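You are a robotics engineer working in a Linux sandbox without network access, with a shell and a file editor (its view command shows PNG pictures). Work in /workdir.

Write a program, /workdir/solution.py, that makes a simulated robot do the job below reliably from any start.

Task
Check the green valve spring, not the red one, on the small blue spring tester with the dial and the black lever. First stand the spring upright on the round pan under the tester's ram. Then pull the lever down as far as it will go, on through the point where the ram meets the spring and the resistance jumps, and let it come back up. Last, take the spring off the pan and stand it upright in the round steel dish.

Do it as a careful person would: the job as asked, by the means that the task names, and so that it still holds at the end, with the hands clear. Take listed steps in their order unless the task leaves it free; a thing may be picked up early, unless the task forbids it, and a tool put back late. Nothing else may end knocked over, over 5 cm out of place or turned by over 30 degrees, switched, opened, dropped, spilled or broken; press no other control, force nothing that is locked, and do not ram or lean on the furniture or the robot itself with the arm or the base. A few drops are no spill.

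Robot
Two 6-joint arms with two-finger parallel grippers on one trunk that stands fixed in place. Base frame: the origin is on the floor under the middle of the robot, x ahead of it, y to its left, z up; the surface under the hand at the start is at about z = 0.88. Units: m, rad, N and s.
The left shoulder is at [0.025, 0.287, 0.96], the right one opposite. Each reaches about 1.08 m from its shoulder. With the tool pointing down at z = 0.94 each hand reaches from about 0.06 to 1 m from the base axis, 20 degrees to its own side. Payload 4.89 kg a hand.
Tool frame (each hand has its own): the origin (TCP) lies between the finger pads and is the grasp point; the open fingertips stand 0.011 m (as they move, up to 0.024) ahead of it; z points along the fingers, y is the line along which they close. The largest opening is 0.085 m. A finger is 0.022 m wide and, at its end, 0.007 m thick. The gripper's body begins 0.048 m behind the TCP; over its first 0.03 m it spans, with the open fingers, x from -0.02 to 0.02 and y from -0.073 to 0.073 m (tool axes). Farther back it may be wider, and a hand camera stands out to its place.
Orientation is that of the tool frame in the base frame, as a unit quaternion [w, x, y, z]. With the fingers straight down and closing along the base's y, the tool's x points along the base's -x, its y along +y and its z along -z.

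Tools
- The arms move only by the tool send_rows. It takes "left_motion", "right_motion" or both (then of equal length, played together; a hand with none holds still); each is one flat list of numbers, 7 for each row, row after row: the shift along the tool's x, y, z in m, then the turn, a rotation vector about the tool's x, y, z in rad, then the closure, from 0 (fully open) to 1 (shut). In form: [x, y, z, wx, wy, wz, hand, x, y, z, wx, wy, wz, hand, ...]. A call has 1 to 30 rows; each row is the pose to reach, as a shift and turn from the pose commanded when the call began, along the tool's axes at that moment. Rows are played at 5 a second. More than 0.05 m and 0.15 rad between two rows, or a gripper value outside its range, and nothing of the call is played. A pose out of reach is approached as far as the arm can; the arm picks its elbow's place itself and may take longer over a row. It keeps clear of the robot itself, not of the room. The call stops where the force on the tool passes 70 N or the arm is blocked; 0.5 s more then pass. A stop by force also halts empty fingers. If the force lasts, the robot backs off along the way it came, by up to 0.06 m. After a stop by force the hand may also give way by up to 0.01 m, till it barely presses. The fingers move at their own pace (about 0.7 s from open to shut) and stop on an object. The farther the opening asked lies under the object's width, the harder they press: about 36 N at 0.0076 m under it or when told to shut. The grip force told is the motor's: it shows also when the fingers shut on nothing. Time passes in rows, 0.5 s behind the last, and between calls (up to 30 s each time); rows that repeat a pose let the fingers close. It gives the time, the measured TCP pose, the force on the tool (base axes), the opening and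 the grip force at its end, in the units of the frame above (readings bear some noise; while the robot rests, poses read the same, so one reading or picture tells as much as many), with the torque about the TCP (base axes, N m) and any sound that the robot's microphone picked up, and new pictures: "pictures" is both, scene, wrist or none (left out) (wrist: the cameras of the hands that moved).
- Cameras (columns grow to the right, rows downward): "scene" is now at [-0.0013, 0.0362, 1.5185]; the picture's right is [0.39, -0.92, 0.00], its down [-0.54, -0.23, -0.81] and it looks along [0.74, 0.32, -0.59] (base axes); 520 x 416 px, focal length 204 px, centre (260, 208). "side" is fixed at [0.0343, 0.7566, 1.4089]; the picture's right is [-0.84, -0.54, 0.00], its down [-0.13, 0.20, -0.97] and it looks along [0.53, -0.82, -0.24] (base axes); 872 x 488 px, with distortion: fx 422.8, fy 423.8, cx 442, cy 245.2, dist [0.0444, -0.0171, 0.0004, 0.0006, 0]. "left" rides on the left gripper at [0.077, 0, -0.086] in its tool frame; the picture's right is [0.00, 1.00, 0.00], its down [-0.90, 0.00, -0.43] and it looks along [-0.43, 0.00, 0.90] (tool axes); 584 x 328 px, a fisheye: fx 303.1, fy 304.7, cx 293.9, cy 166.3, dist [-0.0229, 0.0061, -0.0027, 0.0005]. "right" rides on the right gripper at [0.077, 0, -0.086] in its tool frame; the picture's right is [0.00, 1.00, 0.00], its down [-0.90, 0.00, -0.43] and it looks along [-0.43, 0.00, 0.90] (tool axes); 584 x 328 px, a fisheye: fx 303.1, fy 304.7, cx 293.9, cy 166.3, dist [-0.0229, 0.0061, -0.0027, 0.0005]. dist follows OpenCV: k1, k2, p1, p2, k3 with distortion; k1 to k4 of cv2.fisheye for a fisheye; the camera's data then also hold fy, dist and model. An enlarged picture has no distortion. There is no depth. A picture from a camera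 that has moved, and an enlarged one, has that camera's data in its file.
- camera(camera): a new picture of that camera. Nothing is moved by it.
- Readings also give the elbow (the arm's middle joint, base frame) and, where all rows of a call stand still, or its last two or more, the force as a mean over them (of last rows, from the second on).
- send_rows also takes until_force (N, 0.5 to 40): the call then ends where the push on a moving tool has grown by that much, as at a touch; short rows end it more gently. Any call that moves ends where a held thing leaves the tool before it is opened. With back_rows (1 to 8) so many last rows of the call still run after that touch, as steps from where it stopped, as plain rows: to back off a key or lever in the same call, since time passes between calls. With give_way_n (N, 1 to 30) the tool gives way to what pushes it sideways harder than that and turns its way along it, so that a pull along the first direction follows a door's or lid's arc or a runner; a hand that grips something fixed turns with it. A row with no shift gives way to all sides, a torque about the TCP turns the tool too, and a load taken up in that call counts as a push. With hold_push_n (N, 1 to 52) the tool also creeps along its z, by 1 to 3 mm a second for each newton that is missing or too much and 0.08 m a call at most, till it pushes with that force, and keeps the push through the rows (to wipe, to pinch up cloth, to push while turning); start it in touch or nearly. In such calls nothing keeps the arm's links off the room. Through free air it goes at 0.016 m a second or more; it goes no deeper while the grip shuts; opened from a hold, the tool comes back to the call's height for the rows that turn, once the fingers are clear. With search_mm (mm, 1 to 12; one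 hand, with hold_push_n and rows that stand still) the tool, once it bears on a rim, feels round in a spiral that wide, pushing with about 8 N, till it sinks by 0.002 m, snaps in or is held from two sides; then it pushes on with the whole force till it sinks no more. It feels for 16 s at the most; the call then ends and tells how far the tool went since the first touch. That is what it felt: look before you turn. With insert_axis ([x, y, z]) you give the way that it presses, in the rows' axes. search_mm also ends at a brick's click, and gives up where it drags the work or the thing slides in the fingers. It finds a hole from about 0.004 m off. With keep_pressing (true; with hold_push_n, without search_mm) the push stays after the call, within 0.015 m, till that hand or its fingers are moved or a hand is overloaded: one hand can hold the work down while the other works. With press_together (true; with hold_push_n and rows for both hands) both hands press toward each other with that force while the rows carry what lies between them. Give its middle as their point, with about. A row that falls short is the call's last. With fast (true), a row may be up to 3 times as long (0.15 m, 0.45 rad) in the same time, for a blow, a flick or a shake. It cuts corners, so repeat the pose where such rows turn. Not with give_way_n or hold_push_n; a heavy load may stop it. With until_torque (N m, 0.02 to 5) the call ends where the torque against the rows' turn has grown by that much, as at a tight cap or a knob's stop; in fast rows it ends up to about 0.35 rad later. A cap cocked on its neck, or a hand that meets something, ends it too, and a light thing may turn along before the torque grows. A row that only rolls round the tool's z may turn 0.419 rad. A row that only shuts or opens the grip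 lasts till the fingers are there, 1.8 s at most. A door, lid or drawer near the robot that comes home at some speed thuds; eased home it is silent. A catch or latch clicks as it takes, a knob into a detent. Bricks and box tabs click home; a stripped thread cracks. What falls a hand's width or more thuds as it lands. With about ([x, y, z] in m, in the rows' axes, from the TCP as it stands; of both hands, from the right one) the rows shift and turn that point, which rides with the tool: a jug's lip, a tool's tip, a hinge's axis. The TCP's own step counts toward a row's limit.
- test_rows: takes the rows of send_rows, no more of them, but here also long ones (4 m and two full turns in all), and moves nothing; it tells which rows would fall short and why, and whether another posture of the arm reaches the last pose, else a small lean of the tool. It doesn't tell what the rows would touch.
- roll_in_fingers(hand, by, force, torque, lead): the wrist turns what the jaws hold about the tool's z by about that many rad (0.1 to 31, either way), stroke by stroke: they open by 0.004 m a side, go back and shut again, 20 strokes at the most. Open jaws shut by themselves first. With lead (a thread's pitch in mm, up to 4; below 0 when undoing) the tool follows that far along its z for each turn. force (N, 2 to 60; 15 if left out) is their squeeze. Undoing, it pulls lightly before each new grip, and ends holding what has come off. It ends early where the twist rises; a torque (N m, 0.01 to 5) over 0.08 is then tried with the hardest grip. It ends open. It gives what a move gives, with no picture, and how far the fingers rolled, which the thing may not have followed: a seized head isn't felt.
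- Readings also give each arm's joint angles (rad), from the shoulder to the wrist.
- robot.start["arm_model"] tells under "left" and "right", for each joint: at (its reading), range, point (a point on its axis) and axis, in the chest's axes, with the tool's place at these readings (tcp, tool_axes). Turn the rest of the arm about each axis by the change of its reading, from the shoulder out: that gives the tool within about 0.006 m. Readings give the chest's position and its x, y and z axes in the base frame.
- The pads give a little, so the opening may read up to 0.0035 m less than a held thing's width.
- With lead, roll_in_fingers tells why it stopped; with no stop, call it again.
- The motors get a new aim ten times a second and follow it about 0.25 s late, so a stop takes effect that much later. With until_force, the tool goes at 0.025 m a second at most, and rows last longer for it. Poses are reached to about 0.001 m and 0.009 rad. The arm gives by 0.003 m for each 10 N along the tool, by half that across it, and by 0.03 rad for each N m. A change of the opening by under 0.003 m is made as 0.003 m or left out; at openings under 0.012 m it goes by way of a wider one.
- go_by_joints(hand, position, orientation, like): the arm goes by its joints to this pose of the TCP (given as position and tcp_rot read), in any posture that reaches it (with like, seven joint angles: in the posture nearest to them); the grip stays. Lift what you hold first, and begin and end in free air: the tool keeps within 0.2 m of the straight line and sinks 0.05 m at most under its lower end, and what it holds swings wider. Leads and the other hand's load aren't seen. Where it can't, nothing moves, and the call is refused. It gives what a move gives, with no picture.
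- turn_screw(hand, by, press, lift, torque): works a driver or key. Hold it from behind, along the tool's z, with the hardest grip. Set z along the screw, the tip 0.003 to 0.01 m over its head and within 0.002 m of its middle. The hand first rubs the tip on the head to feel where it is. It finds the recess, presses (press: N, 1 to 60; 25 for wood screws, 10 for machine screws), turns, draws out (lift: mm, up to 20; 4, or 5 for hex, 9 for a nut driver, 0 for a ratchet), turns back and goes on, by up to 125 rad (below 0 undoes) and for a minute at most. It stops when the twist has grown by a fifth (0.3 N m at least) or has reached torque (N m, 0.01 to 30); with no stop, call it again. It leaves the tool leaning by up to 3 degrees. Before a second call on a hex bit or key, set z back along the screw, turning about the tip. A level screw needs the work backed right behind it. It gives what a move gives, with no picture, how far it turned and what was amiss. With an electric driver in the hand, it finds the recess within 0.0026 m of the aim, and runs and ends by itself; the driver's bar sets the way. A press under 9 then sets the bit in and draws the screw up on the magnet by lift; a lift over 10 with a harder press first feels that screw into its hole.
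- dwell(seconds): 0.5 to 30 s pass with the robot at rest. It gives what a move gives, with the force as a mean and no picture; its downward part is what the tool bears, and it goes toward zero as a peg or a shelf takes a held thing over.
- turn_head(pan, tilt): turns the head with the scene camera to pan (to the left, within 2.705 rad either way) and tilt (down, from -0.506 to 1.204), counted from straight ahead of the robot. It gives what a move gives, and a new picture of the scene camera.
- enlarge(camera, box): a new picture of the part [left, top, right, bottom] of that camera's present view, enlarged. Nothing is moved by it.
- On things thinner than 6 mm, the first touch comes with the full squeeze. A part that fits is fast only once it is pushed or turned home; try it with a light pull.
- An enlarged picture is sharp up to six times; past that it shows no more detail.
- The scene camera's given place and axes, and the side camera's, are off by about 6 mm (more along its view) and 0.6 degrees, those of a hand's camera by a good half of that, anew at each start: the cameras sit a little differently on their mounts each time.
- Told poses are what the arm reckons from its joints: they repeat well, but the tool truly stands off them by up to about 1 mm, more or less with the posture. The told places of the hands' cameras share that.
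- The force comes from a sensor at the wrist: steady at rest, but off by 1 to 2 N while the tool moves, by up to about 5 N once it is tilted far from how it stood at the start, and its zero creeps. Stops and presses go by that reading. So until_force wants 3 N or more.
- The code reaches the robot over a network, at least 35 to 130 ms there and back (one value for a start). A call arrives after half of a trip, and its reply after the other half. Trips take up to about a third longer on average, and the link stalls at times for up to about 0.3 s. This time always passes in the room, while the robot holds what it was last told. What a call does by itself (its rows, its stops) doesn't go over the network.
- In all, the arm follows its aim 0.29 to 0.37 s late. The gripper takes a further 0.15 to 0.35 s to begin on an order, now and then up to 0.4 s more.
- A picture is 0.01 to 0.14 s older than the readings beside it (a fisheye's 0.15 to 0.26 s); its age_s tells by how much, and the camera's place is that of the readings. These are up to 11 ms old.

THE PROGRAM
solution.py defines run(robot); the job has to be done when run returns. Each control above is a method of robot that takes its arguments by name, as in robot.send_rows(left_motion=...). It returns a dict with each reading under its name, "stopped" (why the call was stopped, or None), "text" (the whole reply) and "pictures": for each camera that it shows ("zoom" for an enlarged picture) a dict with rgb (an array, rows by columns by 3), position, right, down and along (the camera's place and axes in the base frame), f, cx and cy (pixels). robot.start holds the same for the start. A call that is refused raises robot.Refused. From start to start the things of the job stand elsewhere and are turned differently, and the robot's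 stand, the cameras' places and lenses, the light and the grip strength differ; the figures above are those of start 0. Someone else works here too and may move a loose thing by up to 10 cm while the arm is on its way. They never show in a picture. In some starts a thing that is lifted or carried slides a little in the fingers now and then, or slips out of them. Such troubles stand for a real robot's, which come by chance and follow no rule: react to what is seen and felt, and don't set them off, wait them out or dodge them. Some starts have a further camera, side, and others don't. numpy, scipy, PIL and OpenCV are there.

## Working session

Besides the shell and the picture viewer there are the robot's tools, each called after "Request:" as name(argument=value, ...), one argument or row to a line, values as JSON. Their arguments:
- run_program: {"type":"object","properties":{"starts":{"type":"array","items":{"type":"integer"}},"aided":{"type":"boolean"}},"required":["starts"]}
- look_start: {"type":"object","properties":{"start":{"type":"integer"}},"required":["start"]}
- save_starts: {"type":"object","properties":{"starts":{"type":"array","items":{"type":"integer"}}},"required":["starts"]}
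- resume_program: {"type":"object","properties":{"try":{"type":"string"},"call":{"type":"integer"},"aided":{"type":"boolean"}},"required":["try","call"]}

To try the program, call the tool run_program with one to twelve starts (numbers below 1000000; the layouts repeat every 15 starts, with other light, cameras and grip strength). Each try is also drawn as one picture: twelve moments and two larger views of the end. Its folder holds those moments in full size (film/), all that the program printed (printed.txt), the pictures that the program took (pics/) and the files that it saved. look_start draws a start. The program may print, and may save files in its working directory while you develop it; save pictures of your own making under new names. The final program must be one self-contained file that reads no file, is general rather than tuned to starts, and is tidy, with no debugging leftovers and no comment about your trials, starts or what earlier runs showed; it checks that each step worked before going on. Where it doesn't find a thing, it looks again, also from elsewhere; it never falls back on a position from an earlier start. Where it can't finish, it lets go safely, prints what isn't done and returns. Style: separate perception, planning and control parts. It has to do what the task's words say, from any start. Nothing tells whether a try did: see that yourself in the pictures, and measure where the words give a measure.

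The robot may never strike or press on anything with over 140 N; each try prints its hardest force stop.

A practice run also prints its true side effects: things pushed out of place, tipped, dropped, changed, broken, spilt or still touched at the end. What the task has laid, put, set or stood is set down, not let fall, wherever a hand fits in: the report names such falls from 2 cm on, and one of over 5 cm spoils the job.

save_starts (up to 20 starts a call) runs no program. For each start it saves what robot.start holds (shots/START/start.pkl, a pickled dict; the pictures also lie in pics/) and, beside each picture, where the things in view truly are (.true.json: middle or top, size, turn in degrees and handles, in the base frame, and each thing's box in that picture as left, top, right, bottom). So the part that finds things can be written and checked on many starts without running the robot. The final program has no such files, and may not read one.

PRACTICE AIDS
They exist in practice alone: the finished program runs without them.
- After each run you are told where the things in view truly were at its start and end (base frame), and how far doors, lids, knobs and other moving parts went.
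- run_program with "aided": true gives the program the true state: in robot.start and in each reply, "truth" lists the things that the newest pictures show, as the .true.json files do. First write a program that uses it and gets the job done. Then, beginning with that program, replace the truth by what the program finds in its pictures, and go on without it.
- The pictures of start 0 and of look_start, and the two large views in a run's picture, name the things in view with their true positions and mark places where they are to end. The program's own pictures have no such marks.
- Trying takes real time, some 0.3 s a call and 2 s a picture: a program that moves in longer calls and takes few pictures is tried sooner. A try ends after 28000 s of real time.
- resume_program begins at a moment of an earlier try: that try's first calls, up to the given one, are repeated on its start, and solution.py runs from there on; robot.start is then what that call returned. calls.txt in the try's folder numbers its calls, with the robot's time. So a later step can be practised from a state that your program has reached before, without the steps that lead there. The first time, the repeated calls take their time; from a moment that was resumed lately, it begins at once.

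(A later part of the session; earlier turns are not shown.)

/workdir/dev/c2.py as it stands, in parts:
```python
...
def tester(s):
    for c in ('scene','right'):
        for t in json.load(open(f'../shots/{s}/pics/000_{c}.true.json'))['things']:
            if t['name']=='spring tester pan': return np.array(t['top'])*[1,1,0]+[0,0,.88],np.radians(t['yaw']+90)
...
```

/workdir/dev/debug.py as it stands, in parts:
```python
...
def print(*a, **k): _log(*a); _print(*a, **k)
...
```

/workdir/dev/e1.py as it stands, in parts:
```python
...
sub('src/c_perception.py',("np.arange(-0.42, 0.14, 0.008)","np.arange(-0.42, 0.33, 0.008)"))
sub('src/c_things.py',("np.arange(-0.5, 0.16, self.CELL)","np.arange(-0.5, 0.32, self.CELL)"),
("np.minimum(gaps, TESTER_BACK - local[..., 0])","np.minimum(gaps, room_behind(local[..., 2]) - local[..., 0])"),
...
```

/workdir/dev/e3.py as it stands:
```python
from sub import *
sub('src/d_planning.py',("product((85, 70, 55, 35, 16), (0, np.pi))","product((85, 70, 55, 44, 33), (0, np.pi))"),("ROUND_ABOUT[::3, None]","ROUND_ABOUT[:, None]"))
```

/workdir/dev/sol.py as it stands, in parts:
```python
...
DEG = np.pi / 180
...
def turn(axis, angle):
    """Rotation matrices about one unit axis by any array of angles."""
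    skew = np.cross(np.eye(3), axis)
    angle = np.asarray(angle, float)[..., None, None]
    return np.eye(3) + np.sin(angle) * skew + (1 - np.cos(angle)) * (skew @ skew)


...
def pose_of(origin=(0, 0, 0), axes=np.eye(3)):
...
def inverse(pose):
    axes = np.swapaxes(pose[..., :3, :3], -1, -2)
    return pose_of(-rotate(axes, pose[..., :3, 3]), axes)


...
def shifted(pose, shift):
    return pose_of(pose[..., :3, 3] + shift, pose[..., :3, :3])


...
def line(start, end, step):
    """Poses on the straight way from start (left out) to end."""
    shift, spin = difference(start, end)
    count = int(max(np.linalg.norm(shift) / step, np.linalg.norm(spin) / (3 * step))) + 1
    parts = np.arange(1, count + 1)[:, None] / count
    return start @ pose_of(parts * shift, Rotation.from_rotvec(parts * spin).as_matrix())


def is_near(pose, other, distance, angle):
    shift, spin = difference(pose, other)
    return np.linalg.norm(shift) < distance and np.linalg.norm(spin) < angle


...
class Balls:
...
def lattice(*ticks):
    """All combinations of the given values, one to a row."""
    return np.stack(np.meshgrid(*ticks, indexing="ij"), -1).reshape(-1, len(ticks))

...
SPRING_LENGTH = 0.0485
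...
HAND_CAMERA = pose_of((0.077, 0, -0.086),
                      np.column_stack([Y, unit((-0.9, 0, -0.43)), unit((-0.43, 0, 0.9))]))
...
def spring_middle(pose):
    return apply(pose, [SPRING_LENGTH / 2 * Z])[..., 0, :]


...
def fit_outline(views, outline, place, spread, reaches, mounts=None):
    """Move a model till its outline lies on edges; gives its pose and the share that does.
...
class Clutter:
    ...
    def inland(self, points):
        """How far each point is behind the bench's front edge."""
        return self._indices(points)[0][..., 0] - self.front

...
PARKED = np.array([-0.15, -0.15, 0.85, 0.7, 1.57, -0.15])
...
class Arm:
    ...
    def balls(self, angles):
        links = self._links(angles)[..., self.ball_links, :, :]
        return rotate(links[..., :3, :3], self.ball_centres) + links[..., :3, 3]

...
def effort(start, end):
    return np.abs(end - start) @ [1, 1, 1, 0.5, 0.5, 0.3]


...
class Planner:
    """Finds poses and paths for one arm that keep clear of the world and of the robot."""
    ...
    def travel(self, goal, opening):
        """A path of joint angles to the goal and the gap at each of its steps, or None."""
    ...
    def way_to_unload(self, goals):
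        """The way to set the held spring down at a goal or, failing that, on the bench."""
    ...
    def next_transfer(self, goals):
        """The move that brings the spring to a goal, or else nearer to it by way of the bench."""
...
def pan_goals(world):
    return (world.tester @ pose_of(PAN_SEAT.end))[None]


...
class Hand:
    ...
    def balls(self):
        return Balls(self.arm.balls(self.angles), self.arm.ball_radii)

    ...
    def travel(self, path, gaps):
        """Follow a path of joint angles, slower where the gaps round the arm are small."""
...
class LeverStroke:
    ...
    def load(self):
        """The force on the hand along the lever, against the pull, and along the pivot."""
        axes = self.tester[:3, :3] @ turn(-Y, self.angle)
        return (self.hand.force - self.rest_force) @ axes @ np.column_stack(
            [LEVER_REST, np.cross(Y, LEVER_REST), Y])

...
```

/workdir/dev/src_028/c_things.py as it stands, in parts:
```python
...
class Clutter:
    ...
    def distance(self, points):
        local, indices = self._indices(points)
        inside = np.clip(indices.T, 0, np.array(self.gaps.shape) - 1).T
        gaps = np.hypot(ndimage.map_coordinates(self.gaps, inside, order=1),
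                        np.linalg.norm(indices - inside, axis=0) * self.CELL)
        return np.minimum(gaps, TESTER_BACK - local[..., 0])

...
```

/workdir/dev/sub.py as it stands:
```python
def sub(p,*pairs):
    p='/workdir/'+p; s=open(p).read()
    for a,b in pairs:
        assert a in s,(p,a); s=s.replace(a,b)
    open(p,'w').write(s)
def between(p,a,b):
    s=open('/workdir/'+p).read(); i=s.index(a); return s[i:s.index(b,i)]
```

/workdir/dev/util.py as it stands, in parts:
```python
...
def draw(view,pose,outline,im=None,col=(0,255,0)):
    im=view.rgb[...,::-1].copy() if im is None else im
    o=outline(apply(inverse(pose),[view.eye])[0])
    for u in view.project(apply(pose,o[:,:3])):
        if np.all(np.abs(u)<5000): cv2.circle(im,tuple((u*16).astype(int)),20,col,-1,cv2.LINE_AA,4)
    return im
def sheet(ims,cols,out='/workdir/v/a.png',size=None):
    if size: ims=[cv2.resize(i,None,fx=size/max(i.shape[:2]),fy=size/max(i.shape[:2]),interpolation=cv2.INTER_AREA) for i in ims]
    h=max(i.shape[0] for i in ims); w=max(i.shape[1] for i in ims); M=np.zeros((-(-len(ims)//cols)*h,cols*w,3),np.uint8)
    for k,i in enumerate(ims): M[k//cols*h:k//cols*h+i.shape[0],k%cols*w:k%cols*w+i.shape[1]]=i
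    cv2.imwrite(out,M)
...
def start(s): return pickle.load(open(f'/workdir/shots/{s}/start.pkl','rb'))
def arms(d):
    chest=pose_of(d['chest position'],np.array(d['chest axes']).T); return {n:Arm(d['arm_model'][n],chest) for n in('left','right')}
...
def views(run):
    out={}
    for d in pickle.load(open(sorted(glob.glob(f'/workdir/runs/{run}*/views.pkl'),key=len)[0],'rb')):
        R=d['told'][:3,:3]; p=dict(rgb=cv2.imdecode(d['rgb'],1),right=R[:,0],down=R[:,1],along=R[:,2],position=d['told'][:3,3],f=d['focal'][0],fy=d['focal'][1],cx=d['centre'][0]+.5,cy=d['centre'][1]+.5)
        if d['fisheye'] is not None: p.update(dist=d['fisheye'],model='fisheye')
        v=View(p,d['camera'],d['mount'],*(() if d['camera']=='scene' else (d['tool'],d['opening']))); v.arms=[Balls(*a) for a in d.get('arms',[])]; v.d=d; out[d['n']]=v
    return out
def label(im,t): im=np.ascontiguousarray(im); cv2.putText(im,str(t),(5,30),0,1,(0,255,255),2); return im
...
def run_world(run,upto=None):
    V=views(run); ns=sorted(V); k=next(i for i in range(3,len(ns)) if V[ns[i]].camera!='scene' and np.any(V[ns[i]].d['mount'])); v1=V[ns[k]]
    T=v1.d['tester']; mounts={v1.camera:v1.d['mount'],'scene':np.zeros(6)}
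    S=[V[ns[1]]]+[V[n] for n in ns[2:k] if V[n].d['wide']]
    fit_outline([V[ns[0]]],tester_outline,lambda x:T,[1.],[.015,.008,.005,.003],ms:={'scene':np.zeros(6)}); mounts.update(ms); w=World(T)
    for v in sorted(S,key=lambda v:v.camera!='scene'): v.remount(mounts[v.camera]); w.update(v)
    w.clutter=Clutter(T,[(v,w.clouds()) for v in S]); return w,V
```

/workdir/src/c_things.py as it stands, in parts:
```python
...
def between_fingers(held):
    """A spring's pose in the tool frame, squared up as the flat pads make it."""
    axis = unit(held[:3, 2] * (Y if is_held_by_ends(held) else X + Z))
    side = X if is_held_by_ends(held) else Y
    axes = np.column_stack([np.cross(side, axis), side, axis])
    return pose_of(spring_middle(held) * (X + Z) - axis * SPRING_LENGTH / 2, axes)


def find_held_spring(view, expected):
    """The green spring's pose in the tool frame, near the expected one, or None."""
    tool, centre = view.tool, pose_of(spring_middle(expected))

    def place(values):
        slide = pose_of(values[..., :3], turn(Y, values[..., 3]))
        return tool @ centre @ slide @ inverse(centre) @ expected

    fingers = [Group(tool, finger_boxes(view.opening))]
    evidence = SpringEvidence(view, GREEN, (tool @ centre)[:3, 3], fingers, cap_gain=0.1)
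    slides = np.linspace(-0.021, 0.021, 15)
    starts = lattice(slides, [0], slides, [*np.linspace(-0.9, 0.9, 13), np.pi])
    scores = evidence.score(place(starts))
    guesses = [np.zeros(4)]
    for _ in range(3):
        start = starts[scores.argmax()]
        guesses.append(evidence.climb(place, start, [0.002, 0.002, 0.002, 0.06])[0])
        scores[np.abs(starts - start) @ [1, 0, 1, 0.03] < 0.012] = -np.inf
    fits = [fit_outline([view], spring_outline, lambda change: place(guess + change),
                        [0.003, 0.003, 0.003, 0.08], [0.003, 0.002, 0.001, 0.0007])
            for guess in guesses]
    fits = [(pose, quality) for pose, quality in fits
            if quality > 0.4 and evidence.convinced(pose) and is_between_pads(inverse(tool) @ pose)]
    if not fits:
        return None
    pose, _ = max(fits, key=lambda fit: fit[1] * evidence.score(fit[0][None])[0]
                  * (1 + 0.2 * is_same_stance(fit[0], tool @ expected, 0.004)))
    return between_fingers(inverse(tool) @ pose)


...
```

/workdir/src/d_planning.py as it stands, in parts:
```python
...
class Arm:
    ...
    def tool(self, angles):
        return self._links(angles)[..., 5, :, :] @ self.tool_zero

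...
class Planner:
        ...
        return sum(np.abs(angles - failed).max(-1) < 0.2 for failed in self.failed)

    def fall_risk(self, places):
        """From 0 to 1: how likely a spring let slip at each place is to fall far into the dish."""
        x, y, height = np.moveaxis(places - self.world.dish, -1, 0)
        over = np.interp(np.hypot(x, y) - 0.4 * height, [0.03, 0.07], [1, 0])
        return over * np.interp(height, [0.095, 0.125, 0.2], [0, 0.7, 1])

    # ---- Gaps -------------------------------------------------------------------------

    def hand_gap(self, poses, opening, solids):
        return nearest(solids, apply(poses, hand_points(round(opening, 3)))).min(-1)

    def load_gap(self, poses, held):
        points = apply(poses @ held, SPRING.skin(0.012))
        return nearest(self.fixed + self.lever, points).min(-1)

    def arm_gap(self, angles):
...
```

```bash
cd /workdir; grep -n "def fit_outline" -B2 -A62 src/c_perception.py; grep -l "HELD NOT SEEN" runs/0[1-3]*/log.txt | while read f; do echo $f $(grep "HELD NOT SEEN" $f | sed 's/^\[ *\([0-9]*\).*/\1/' | tr '\n' ' '); done; cat dev/p6.py
```

```text
210-
211-
212:def fit_outline(views, outline, place, spread, reaches, mounts=None):
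213-    """Move a model till its outline lies on edges; gives its pose and the share that does.
214-
215-    outline(eye) is in the model's frame, place(values) is its pose, and spread tells how
216-    far each value may be from zero. The mounts, if given, are refined along with it.
217-    """
218-    cameras = sorted({view.camera for view in views}) if mounts is not None else []
219-    count = len(spread)
220-    spread = np.concatenate([spread] + [MOUNT_SPREAD[name == "scene"] for name in cameras])
221-    values = prior = np.concatenate([np.zeros(count)] + [mounts[name] for name in cameras])
222-
223-    def set_up(trial):
224-        for index, name in enumerate(cameras):
225-            mounts[name] = trial[count + 6 * index:][:6]
226-        for view in views if cameras else ():
227-            view.remount(mounts[view.camera])
228-        return place(trial[:count])
229-
230-    def misses(trial):
231-        pose = set_up(trial)
232-        return np.concatenate([dot(view.project(apply(pose, points)) - found, normals)
233-                               for view, (points, normals, found, _) in zip(views, matches)])
234-
235-    for reach in reaches:
236-        pose = set_up(values)
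237-        matches = [match_edges(view, pose, outline(apply(inverse(pose), [view.eye])[0]), reach)
238-                   for view in views]
239-        weights = np.concatenate([match[3] for match in matches])
240-        if len(weights) < 12:
241-            return pose, 0.0
242-        scale = np.concatenate([np.full(len(match[3]), view.pixels_per_metre(pose[:3, 3]))
243-                                for view, match in zip(views, matches)])
244-        tolerance = np.maximum(0.3 * reach * scale, 0.8)
245-        slopes = np.column_stack([misses(values + step) for step in np.diag(spread * 1e-3)])
246-        slopes = (slopes - misses(values)[:, None]) / 1e-3
247-        for _ in range(4):
248-            miss = misses(values)
249-            trust = 0.2 * weights / (tolerance ** 2 + miss ** 2)
250-            values = values - spread * np.linalg.solve(
251-                slopes.T @ (trust[:, None] * slopes) + np.eye(len(values)),
252-                slopes.T @ (trust * miss) + (values - prior) / spread)
253-    on_edge = np.abs(misses(values)) < np.maximum(0.0008 * scale, 1.3)
254-    return set_up(values), float(np.mean(weights * on_edge))
255-
256-
257-def pad_outline():
258-    """The edges of both open finger pads that the hand's camera sees, in the tool frame."""
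259-    (under, inner, back), (top, outer, tip) = OPEN_PAD.low, OPEN_PAD.high
260-    edges = [((under, inner, back), (under, inner, tip - 0.004), -X - Y, DARK),
261-             ((under + 0.003, inner, tip), (top - 0.003, inner, tip), Z - Y, DARK),
262-             ((top, inner, back), (top, outer, back), -Z, PLAIN)]
263-    return np.vstack([side_outline(Rod(side * start, side * end, 0), side * out, 10, colour=colour)
264-                      for side in (X + Y + Z, X - Y + Z) for start, end, out, colour in edges])
265-
266-
267-def fit_hand_mount(views):
268-    """How a hand's camera is shifted on its mount, from its views of the open fingers."""
269-    view, tool = copy(views[-1]), views[-1].tool
270-    view.rgb, view.tool = np.max([each.rgb for each in views], axis=0), None
271-    view.remount(np.zeros(6))
272-    edges = pad_outline()
273-    silhouette = edges[edges[:, 9] == DARK]
274-    rough, _ = fit_outline([view], lambda eye: silhouette, lambda shift: tool @ pose_of(shift),
runs/018_start102/log.txt 35 37 39
runs/018_start111/log.txt 35
runs/019_start111/log.txt 35 107 128 130 132
runs/019_start113/log.txt 129 131
runs/019_start117/log.txt 35 37 39
runs/019_start126/log.txt 35 126 128 130
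runs/023_start132/log.txt 35
runs/023_start141/log.txt 35
runs/028_start132/log.txt 35
runs/028_start142/log.txt 35 37 39
runs/028_start147/log.txt 35 37 39
runs/030_start150/log.txt 132 134 136
runs/030_start156/log.txt 35
runs/030_start157/log.txt 32 34 36 57 59
from util import *
from multiprocessing import Pool
W=pickle.load(open('/workdir/dev/worlds.pkl','rb'))
def one(s):
    w0,A=W[s]; w=replace(w0); out=[s]
    n=min(A,key=lambda n:np.linalg.norm(A[n].points[0]-w.tester[:3,3])); o=A[[m for m in A if m!=n][0]]; ob=Balls(o.balls(PARKED),o.ball_radii); q=np.array([.3,.1,1.8,.2,-1.8,0])
    w.green=pan_goals(w)[0]; arm=A[n]
    for leg in range(2):
        t=Planner(w,arm,q,ob).next_transfer(dish_goals(w))
        if t is None: out.append(None); break
        held=inverse(t.pick.poses[-1])@w.green; g=w.green; w.green=None
        P=Planner(w,arm,t.pick.angles,ob,held); way=P.way_to_unload(dish_goals(w) if t.direct else t.goals); t0=time.process_time(); path,gaps=P.travel(way.angles,.035); out.append("%.1fs n%d gap %.0f"%(time.process_time()-t0,len(path),1e3*gaps.min()))
        tools=np.vstack([arm.tool(path),line(way.poses[0],way.poses[1],.005)]); foot=(tools@held)[:,:3,3]; d=np.linalg.norm((foot-w.dish)[:,:2],axis=1); h=foot[:,2]-w.dish[2]-DISH_FLOOR
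        ds=np.r_[0,np.linalg.norm(np.diff(foot,axis=0),axis=1)]; bad=(d<DISH_RADIUS+.005)&(h>.06)
        out.append('\n   %s pitch %.0f head %.0f worth %.0f/%.0f lift %.0f hover d %.0f h %.0f | len %.0f over %.0f hmax %.0f inland %.0f'%('dish ' if t.direct else 'bench',np.arcsin(-t.pick.poses[-1][2,2])/DEG,np.arctan2(way.poses[-1][1,2],way.poses[-1][0,2])/DEG,t.pick.worth*1e3,way.worth*1e3,1e3*(way.poses[1]-way.poses[2])[2,3],1e3*d[len(path)-1],1e3*h[len(path)-1],1e3*ds.sum(),1e3*ds[bad].sum(),1e3*h[bad].max(initial=0),1e3*w.clutter.inland(foot).min()))
        if t.direct: break
        w.green=way.poses[-1]@held; q=way.angles
    return out
for r in Pool(2).map(one,range(15),1): print(*r)
```

```bash
cd /workdir/dev; cat > e5.py <<'E'
from sub import *
sub('src/c_things.py',
("""    if not fits:
        return None
    pose, _ = max(fits, key=lambda fit: fit[1] * evidence""","""    if not fits:
        return find_held_cap(view, expected)
    pose, _ = max(fits, key=lambda fit: fit[1] * evidence"""),
("def find_held_spring(view, expected):",'''def find_held_cap(view, expected):
    """The pose in the tool frame of a held spring that hides behind its own cap, or None."""
    def end_on(cap):
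        x, _, z = HAND_CAMERA[:3, 3] - cap
        return pose_of(cap, turn(Y, np.arctan2(x, z))) @ pose_of(-SPRING_LENGTH * Z)

    def fit(guess):
        return fit_outline([view], spring_outline, lambda by: view.tool @ shifted(guess, by),
                           [0.003] * 3, [0.003, 0.002, 0.001, 0.0007])

    pose, quality = fit(expected)
    if quality < 0.85:
        ticks = np.arange(-0.025, 0.026, 0.005)
        guesses = filter(is_between_pads, map(end_on, lattice(ticks, [0], ticks)))
        pose, quality = max(map(fit, guesses), key=lambda found: found[1])
    return between_fingers(inverse(view.tool) @ pose) if quality > 0.75 else None


def find_held_spring(view, expected):'''))
sub('src/d_planning.py',
(between('src/d_planning.py',"    def fall_risk","    # ---- Gaps"),'''    def fall_risk(self, places):
        """From 0 to 1: how much harm a spring that sinks or slips at each place might do.

        It might fall far into the dish, catch on its rim, or hit the red spring.
        """
        x, y, height = np.moveaxis(places - self.world.dish, -1, 0)
        over = np.interp(np.hypot(x, y) - 0.4 * height, [0.03, 0.07], [1, 0])
        risk = over * np.interp(height, [0.095, 0.125, 0.2], [0.1, 0.7, 1])
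        for red in self.world.reds:
            aside = np.linalg.norm((places - spring_middle(red))[..., :2], axis=-1)
            over = np.interp(aside, [0.045, 0.075], [1, 0])
            risk = np.maximum(risk, over * np.interp(height, [0.115, 0.135], [1, 0.5]))
        return risk

'''))
E
python e5.py; cd ..; ./build.sh; cd dev; cat > h2.py <<'E'
from util import *
import re
ims=[]
for f in sorted(glob.glob('../runs/0[1-3]*/log.txt')):
    ns=[int(re.match(r'\[ *(\d+)',l).group(1)) for l in open(f) if 'HELD NOT SEEN' in l]
    if not ns: continue
    r=f.split('/')[2]; V=views(r)
    for n in (ns if '157' in r else ns[::2]):
        v=V[n]; e=v.d['held']; t=time.process_time(); h=find_held_spring(v,e)
        D=lambda h:'%s %.0f'%((spring_middle(h)*1e3).round(1),np.arctan2(-h[2,2],h[0,2])/DEG)
        print(r,n,'exp',D(e),'seen',h is not None and D(h),'near',h is not None and is_near(e,h,.004,.07),'%.1fs'%(time.process_time()-t))
        im=v.rgb[...,::-1].copy() if h is None else draw(v,v.tool@h,spring_outline)
        H=im.shape[0]; ims.append(label(im[H*4//10:H*19//20,H//4:H*3//4],r[-3:]+':%d'%n))
sheet(ims,6,size=250)
E
python h2.py
```

```text
018_start102 35 exp [-2.1  0.  10.2] 50 seen [-3.6  0.  11.9] 50 near True 0.6s
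018_start102 39 exp [-2.1  0.  10.2] 50 seen [-3.7  0.  12.3] 50 near True 0.5s
018_start111 35 exp [1.9 0.  9.7] 27 seen [ 1.4  0.  10.3] 27 near True 0.5s
019_start111 35 exp [3.  0.  9.4] 27 seen [ 2.8  0.  10.4] 27 near True 0.7s
019_start111 128 exp [-2.9  0.   7.8] 35 seen [-4.   0.   9.2] 35 near True 0.5s
019_start111 132 exp [-2.9  0.   7.8] 35 seen [-6.7  0.  11.2] 35 near False 0.5s
019_start113 129 exp [-4.5  0.  10.2] 34 seen [-4.5  0.   9.5] 34 near True 0.6s
019_start117 35 exp [-2.6  0.   9.4] 50 seen [-4.3  0.  12.1] 50 near True 0.5s
019_start117 39 exp [-2.6  0.   9.4] 50 seen [-4.7  0.  11.2] 50 near True 0.5s
019_start126 35 exp [2.3 0.  9.7] 27 seen [ 1.2  0.  11.2] 27 near True 0.7s
019_start126 128 exp [-3.3  0.   8.5] 35 seen [-5.6  0.  10.9] 35 near True 0.5s
023_start132 35 exp [-2.2  0.   9.2] 50 seen [-4.1  0.  12. ] 50 near True 0.5s
023_start141 35 exp [1.5 0.  8.7] 27 seen [ 0.5  0.  10.7] 27 near True 0.7s
028_start132 35 exp [-2.   0.   8.8] 50 seen [-3.4  0.  10.6] 50 near True 0.6s
028_start142 35 exp [-3.2  0.   9.3] 50 seen [-4.6  0.  11. ] 50 near True 0.6s
028_start142 39 exp [-3.2  0.   9.3] 50 seen [-5.2  0.  11.4] 50 near True 0.5s
028_start147 35 exp [-1.9  0.  10. ] 50 seen [-3.3  0.  11.3] 50 near True 0.5s
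028_start147 39 exp [-1.9  0.  10. ] 50 seen [-4.1  0.  12.8] 50 near True 0.6s
030_start150 132 exp [-2.9  0.   8.4] 35 seen [-3.5  0.   9.8] 35 near True 0.5s
030_start150 136 exp [-2.9  0.   8.4] 35 seen [-2.9  0.  20.9] 54 near False 1.0s
030_start156 35 exp [1.7 0.  8.7] 27 seen [ 0.8  0.  10.3] 27 near True 0.7s
030_start157 32 exp [-2.   0.   9.7] 50 seen [-4.9  0.  13.3] 50 near False 0.6s
030_start157 34 exp [-2.   0.   9.7] 50 seen [-3.1  0.  10.4] 50 near True 0.7s
030_start157 36 exp [-2.   0.   9.7] 50 seen [-3.3  0.  10.2] 50 near True 0.5s
030_start157 57 exp [1.5 0.  7.7] 23 seen [-33.6   0.   21. ] 45 near False 1.1s
030_start157 59 exp [1.5 0.  7.7] 23 seen [-31.9   0.   19.1] 43 near False 1.2s
```

View /workdir/v/a.png

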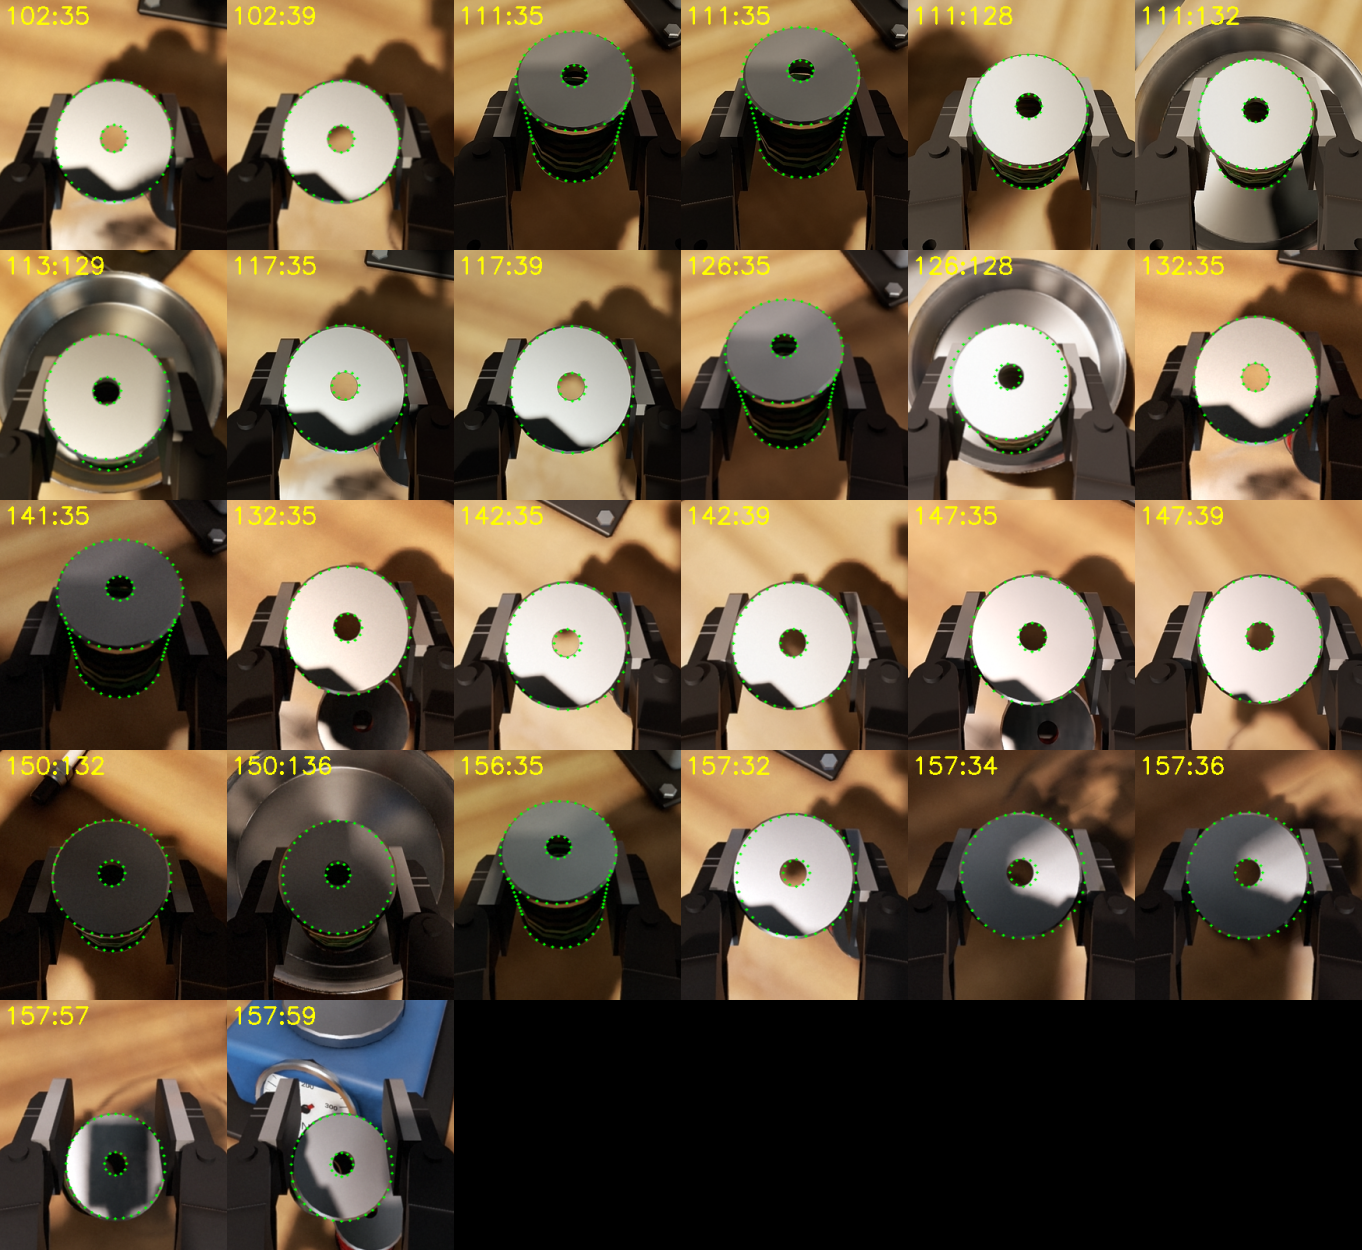

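```bash
cd /workdir/dev; cat > e6.py <<'E'
from sub import *
sub('src/c_things.py',
(between('src/c_things.py',"def find_held_cap","def find_held_spring"),'''def find_slid_spring(view, expected):
    """A held spring's pose in the tool frame, by its outline alone, if its cap has moved."""
    def poses_with_cap_at(cap):
        x, _, z = HAND_CAMERA[:3, 3] - cap
        return pose_of(cap, np.array([expected[:3, :3], turn(Y, np.arctan2(x, z))])) @ under_cap

    def fit(guess):
        return fit_outline([view], spring_outline, lambda by: view.tool @ shifted(guess, by),
                           [0.003] * 3, [0.003, 0.002, 0.001, 0.0007])

    under_cap, ticks = pose_of(-SPRING_LENGTH * Z), np.arange(-0.025, 0.026, 0.005)
    if fit(expected)[1] > 0.85:
        return None
    guesses = np.vstack([poses_with_cap_at(cap) for cap in lattice(ticks, [0], ticks)])
    pose, quality = max(map(fit, filter(is_between_pads, guesses)), key=lambda found: found[1])
    held = between_fingers(inverse(view.tool) @ pose)
    moved = np.linalg.norm((held - expected) @ [0, 0, SPRING_LENGTH, 1]) > 0.008
    return held if moved and quality > 0.8 else None


'''),("find_held_cap(view, expected)","find_slid_spring(view, expected)"))
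E
python e6.py; cd ..; ./build.sh; cd dev; python h2.py; cp sol.py /tmp/sol_new.py; time python p6.py
```

```text
018_start102 35 exp [-2.1  0.  10.2] 50 seen False near False 0.6s
018_start102 39 exp [-2.1  0.  10.2] 50 seen False near False 0.5s
018_start111 35 exp [1.9 0.  9.7] 27 seen False near False 0.5s
019_start111 35 exp [3.  0.  9.4] 27 seen False near False 0.5s
019_start111 128 exp [-2.9  0.   7.8] 35 seen False near False 0.5s
019_start111 132 exp [-2.9  0.   7.8] 35 seen False near False 0.4s
019_start113 129 exp [-4.5  0.  10.2] 34 seen False near False 0.5s
019_start117 35 exp [-2.6  0.   9.4] 50 seen False near False 0.6s
019_start117 39 exp [-2.6  0.   9.4] 50 seen False near False 0.6s
019_start126 35 exp [2.3 0.  9.7] 27 seen False near False 0.6s
019_start126 128 exp [-3.3  0.   8.5] 35 seen False near False 0.7s
023_start132 35 exp [-2.2  0.   9.2] 50 seen False near False 0.6s
023_start141 35 exp [1.5 0.  8.7] 27 seen False near False 0.7s
028_start132 35 exp [-2.   0.   8.8] 50 seen False near False 0.6s
028_start142 35 exp [-3.2  0.   9.3] 50 seen False near False 0.6s
028_start142 39 exp [-3.2  0.   9.3] 50 seen False near False 0.4s
028_start147 35 exp [-1.9  0.  10. ] 50 seen False near False 0.6s
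028_start147 39 exp [-1.9  0.  10. ] 50 seen False near False 0.6s
030_start150 132 exp [-2.9  0.   8.4] 35 seen False near False 0.6s
030_start150 136 exp [-2.9  0.   8.4] 35 seen [-2.9  0.  20.9] 54 near False 1.7s
030_start156 35 exp [1.7 0.  8.7] 27 seen False near False 0.6s
030_start157 32 exp [-2.   0.   9.7] 50 seen False near False 0.5s
030_start157 34 exp [-2.   0.   9.7] 50 seen False near False 0.5s
030_start157 36 exp [-2.   0.   9.7] 50 seen False near False 0.6s
030_start157 57 exp [1.5 0.  7.7] 23 seen [-33.6   0.   21. ] 45 near False 1.8s
030_start157 59 exp [1.5 0.  7.7] 23 seen [-31.9   0.   19.1] 43 near False 2.0s
0 0.2s n37 gap 20 
   dish  pitch 20 head 0 worth 4/4 lift 42 hover d 82 h 42 | len 248 over 67 hmax 73 inland 124
1 0.2s n22 gap 20 
   dish  pitch 20 head 60 worth 6/10 lift 42 hover d 82 h 42 | len 262 over 0 hmax 0 inland 159
2 0.2s n48 gap 20 
   dish  pitch 20 head 60 worth 6/7 lift 42 hover d 82 h 42 | len 245 over 46 hmax 79 inland 158
3 0.2s n54 gap 20 
   dish  pitch 20 head 60 worth 7/9 lift 42 hover d 82 h 42 | len 320 over 0 hmax 0 inland 123
4 0.2s n29 gap 19 
   dish  pitch 20 head 60 worth 6/6 lift 42 hover d 82 h 42 | len 220 over 0 hmax 0 inland 156
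5 0.2s n47 gap 20 
   dish  pitch 20 head -0 worth 6/8 lift 42 hover d 82 h 42 | len 269 over 11 hmax 62 inland 182
6 0.2s n40 gap 18 
   dish  pitch 20 head -10 worth 5/6 lift 42 hover d 82 h 42 | len 286 over 0 hmax 0 inland 91
7 0.2s n53 gap 20 
   dish  pitch 20 head 60 worth 7/9 lift 42 hover d 82 h 42 | len 303 over 0 hmax 0 inland 143
8 0.2s n38 gap 20 
   dish  pitch 20 head 60 worth 6/10 lift 42 hover d 82 h 42 | len 272 over 0 hmax 0 inland 214
9 0.2s n54 gap 20 
   dish  pitch 20 head 60 worth 6/8 lift 42 hover d 82 h 42 | len 376 over 0 hmax 0 inland 89
10 0.2s n33 gap 20 
   dish  pitch 20 head 60 worth 6/10 lift 42 hover d 82 h 42 | len 269 over 0 hmax 0 inland 198
11 0.2s n28 gap 20 
   dish  pitch 20 head 60 worth 6/10 lift 42 hover d 82 h 42 | len 311 over 0 hmax 0 inland 150
12 0.2s n25 gap 20 
   dish  pitch 20 head 60 worth 6/10 lift 42 hover d 82 h 42 | len 267 over 0 hmax 0 inland 119
13 0.2s n24 gap 20 
   dish  pitch 20 head 60 worth 6/10 lift 42 hover d 82 h 42 | len 319 over 0 hmax 0 inland 136
14 0.2s n37 gap 20 
   dish  pitch 20 head 70 worth 6/9 lift 42 hover d 82 h 42 | len 372 over 0 hmax 0 inland 104
real	0m25.406s
user	0m38.919s
sys	0m1.550s
```

```bash
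cd /workdir/dev; python - <<'E'
from sub import *
sub('src/c_things.py',("SPRING_LENGTH, 1]) > 0.008","SPRING_LENGTH, 1]) > 0.014"))
E
cd ..; ./dbg.sh; cd dev; cat > p7.py <<'E'
from util import *
from multiprocessing import Pool
W=pickle.load(open('/workdir/dev/worlds.pkl','rb'))
def one(s):
    w0,A=W[s]; w=replace(w0); out=[s]
    n=min(A,key=lambda n:np.linalg.norm(A[n].points[0]-w.tester[:3,3])); o=A[[m for m in A if m!=n][0]]; ob=Balls(o.balls(PARKED),o.ball_radii); q=np.array([.3,.1,1.8,.2,-1.8,0])
    arm=A[n]
    for leg in range(3):
        t=Planner(w,arm,q,ob).next_transfer(pan_goals(w))
        if t is None: out.append(None); break
        held=inverse(t.pick.poses[-1])@w.green; g=w.green; w.green=None
        P=Planner(w,arm,t.pick.angles,ob,held); way=P.way_to_unload(t.goals); path,gaps=P.travel(way.angles,.035)
        tools=np.vstack([line(t.pick.poses[2],t.pick.poses[1],.005),line(t.pick.poses[1],t.pick.poses[0],.005),arm.tool(path),line(way.poses[0],way.poses[1],.005)]); foot=(tools@held)[:,:3,3]
        d=np.min([np.linalg.norm((foot-r[:3,3])[:,:2],axis=1) for r in w.reds],0); h=foot[:,2]-w.dish[2]-SPRING_LENGTH
        ds=np.r_[0,np.linalg.norm(np.diff(foot,axis=0),axis=1)]; bad=d<.045
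        out.append('\n   %s pitch %.0f worth %.0f/%.0f gap %.0f eff %.1f | len %.0f over red %.0f hmin %.0f hmax %.0f inland %.0f'%('pan  ' if t.direct else 'bench',np.arcsin(-t.pick.poses[-1][2,2])/DEG,t.pick.worth*1e3,way.worth*1e3,1e3*gaps.min(),effort(path[:-1],path[1:]).sum(),1e3*ds.sum(),1e3*ds[bad].sum(),1e3*h[bad].min(initial=.999),1e3*(foot[:,2].max()-w.dish[2]),1e3*w.clutter.inland(foot).min()))
        if t.direct: break
        w.green=way.poses[-1]@held; q=way.angles
    return out
for r in Pool(2).map(one,range(15),1): print(*r)
E
python p7.py > /tmp/new.txt; cp sol.py /tmp/sol_new.py; cat src_028/[a-e]_*.py > sol.py; sed -i 's/TESTER_BACK - local/0.15 - local/' sol.py; python p7.py > /tmp/old.txt; cp /tmp/sol_new.py sol.py; paste -d'|' <(cut -c1-100 /tmp/old.txt) /tmp/new.txt | column -t -s'|' | cut -c1-220
```

```text
bash: column: command not found
```

```bash
cd /workdir/dev; echo OLD; tr -d '\n' < /tmp/old.txt | sed 's/\([0-9]\)\([0-9][0-9]\?\)    /\1\n\2 /g' >/dev/null; cat /tmp/old.txt | paste -sd' ' | sed 's/ \([0-9]*\)     /\n\1 /g' ; echo NEW; cat /tmp/new.txt | paste -sd' ' | sed 's/ \([0-9]*\)     /\n\1 /g'
```

```text
OLD
0     pan   pitch 23 worth 10/8 gap 42 eff 0.7 | len 390 over red 0 hmin 999 hmax 90 inland 159
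1 pan   pitch 23 worth 9/10 gap 42 eff 0.8 | len 385 over red 0 hmin 999 hmax 90 inland 141
2 pan   pitch 23 worth 9/10 gap 38 eff 1.0 | len 368 over red 0 hmin 999 hmax 90 inland 111
3 pan   pitch 20 worth 13/6 gap 13 eff 0.6 | len 363 over red 0 hmin 999 hmax 90 inland 251
4 pan   pitch 23 worth 8/9 gap 26 eff 1.8 | len 365 over red 0 hmin 999 hmax 90 inland 122
5 pan   pitch 23 worth 9/10 gap 32 eff 0.6 | len 476 over red 0 hmin 999 hmax 90 inland 116
6 pan   pitch 27 worth 6/8 gap 18 eff 0.5 | len 343 over red 0 hmin 999 hmax 90 inland 268
7 pan   pitch 23 worth 6/10 gap 16 eff 0.6 | len 364 over red 0 hmin 999 hmax 90 inland 165
8 pan   pitch 69 worth 1/9 gap 29 eff 6.1 | len 799 over red 116 hmin 133 hmax 240 inland 47
9 pan   pitch 23 worth 8/10 gap 35 eff 1.0 | len 434 over red 0 hmin 999 hmax 90 inland 103
10 pan   pitch 23 worth 9/10 gap 38 eff 0.8 | len 364 over red 0 hmin 999 hmax 90 inland 108
11 pan   pitch 23 worth 10/11 gap 38 eff 0.4 | len 376 over red 0 hmin 999 hmax 90 inland 168
12 bench pitch 50 worth 10/15 gap 33 eff 0.4 | len 274 over red 0 hmin 999 hmax 43 inland
142 pan   pitch 23 worth 9/10 gap 29 eff 1.0 | len 448 over red 0 hmin 999 hmax 90 inland 114
13 pan   pitch 23 worth 8/10 gap 38 eff 1.1 | len 415 over red 0 hmin 999 hmax 90 inland 128
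14 pan   pitch 20 worth 14/6 gap 12 eff 0.7 | len 370 over red 0 hmin 999 hmax 90 inland 192
NEW
0     pan   pitch 23 worth 10/8 gap 42 eff 0.7 | len 390 over red 0 hmin 999 hmax 90 inland 159
1 pan   pitch 23 worth 9/10 gap 42 eff 0.8 | len 385 over red 0 hmin 999 hmax 90 inland 141
2 pan   pitch 23 worth 9/10 gap 38 eff 1.0 | len 368 over red 0 hmin 999 hmax 90 inland 111
3 pan   pitch 20 worth 13/6 gap 13 eff 0.6 | len 363 over red 0 hmin 999 hmax 90 inland 251
4 pan   pitch 23 worth 8/9 gap 26 eff 1.8 | len 365 over red 0 hmin 999 hmax 90 inland 122
5 pan   pitch 23 worth 9/10 gap 32 eff 0.6 | len 476 over red 0 hmin 999 hmax 90 inland 116
6 pan   pitch 27 worth 6/8 gap 18 eff 0.5 | len 343 over red 0 hmin 999 hmax 90 inland 268
7 pan   pitch 23 worth 6/10 gap 16 eff 0.6 | len 364 over red 0 hmin 999 hmax 90 inland 165
8 pan   pitch 69 worth 1/9 gap 29 eff 6.1 | len 799 over red 116 hmin 133 hmax 240 inland 47
9 pan   pitch 23 worth 8/10 gap 35 eff 1.0 | len 434 over red 0 hmin 999 hmax 90 inland 103
10 pan   pitch 23 worth 9/10 gap 38 eff 0.8 | len 364 over red 0 hmin 999 hmax 90 inland 108
11 pan   pitch 23 worth 10/11 gap 38 eff 0.4 | len 376 over red 0 hmin 999 hmax 90 inland 168
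12 bench pitch 50 worth 10/15 gap 33 eff 0.4 | len 274 over red 0 hmin 999 hmax 43 inland
142 pan   pitch 23 worth 9/10 gap 29 eff 1.0 | len 448 over red 0 hmin 999 hmax 90 inland 114
13 pan   pitch 23 worth 8/10 gap 38 eff 1.1 | len 415 over red 0 hmin 999 hmax 90 inland 128
14 pan   pitch 20 worth 14/6 gap 12 eff 0.7 | len 370 over red 0 hmin 999 hmax 90 inland 192
```

```bash
cd /workdir/dev; cat > p8.py <<'E'
from util import *
w,V=run_world('030_start157'); A=arms(start(7)); arm=A['right']; o=A['left']; ob=Balls(o.balls(PARKED),o.ball_radii); q=np.array([.06,.14,1.91,-.48,-1.93,.46])
print([r[:3,3] for r in w.reds]); g0=w.green
for g in (pose_of([.574,-.38,w.tester[2,3]]),g0):
  w.green=g
  for leg in range(3):
        t=Planner(w,arm,q,ob).next_transfer(pan_goals(w))
        held=inverse(t.pick.poses[-1])@w.green; w.green=None
        P=Planner(w,arm,t.pick.angles,ob,held); way=P.way_to_unload(t.goals); path,gaps=P.travel(way.angles,.035)
        tools=np.vstack([line(t.pick.poses[2],t.pick.poses[1],.005),line(t.pick.poses[1],t.pick.poses[0],.005),arm.tool(path),line(way.poses[0],way.poses[1],.005)]); foot=(tools@held)[:,:3,3]
        d=np.min([np.linalg.norm((foot-r[:3,3])[:,:2],axis=1) for r in w.reds],0); h=foot[:,2]-w.dish[2]-SPRING_LENGTH
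        ds=np.r_[0,np.linalg.norm(np.diff(foot,axis=0),axis=1)]; bad=d<.045
        print('   %s pitch %.0f worth %.0f/%.0f gap %.0f eff %.1f | len %.0f over red %.0f hmin %.0f hmax %.0f inland %.0f'%('pan  ' if t.direct else 'bench',np.arcsin(-t.pick.poses[-1][2,2])/DEG,t.pick.worth*1e3,way.worth*1e3,1e3*gaps.min(),effort(path[:-1],path[1:]).sum(),1e3*ds.sum(),1e3*ds[bad].sum(),1e3*h[bad].min(initial=.999),1e3*(foot[:,2].max()-w.dish[2]),1e3*w.clutter.inland(foot).min()),way.poses[-1][:3,3])
        if t.direct: break
        w.green=way.poses[-1]@held; q=way.angles
E
python p8.py; grep -c "catch on its rim" sol.py
```

```text
[array([ 0.5889, -0.247 ,  0.8839]), array([0.7507, 0.3314, 0.9019])]
   pan   pitch 23 worth 9/3 gap 43 eff 1.7 | len 546 over red 90 hmin 61 hmax 114 inland 115 [ 0.7486 -0.1016  0.9951]
   bench pitch 50 worth 10/9 gap 10 eff 2.1 | len 448 over red 0 hmin 999 hmax 85 inland 125 [ 0.5714 -0.3797  0.9165]
   pan   pitch 23 worth 9/3 gap 43 eff 1.7 | len 546 over red 91 hmin 61 hmax 114 inland 116 [ 0.7486 -0.1016  0.9951]
1
```

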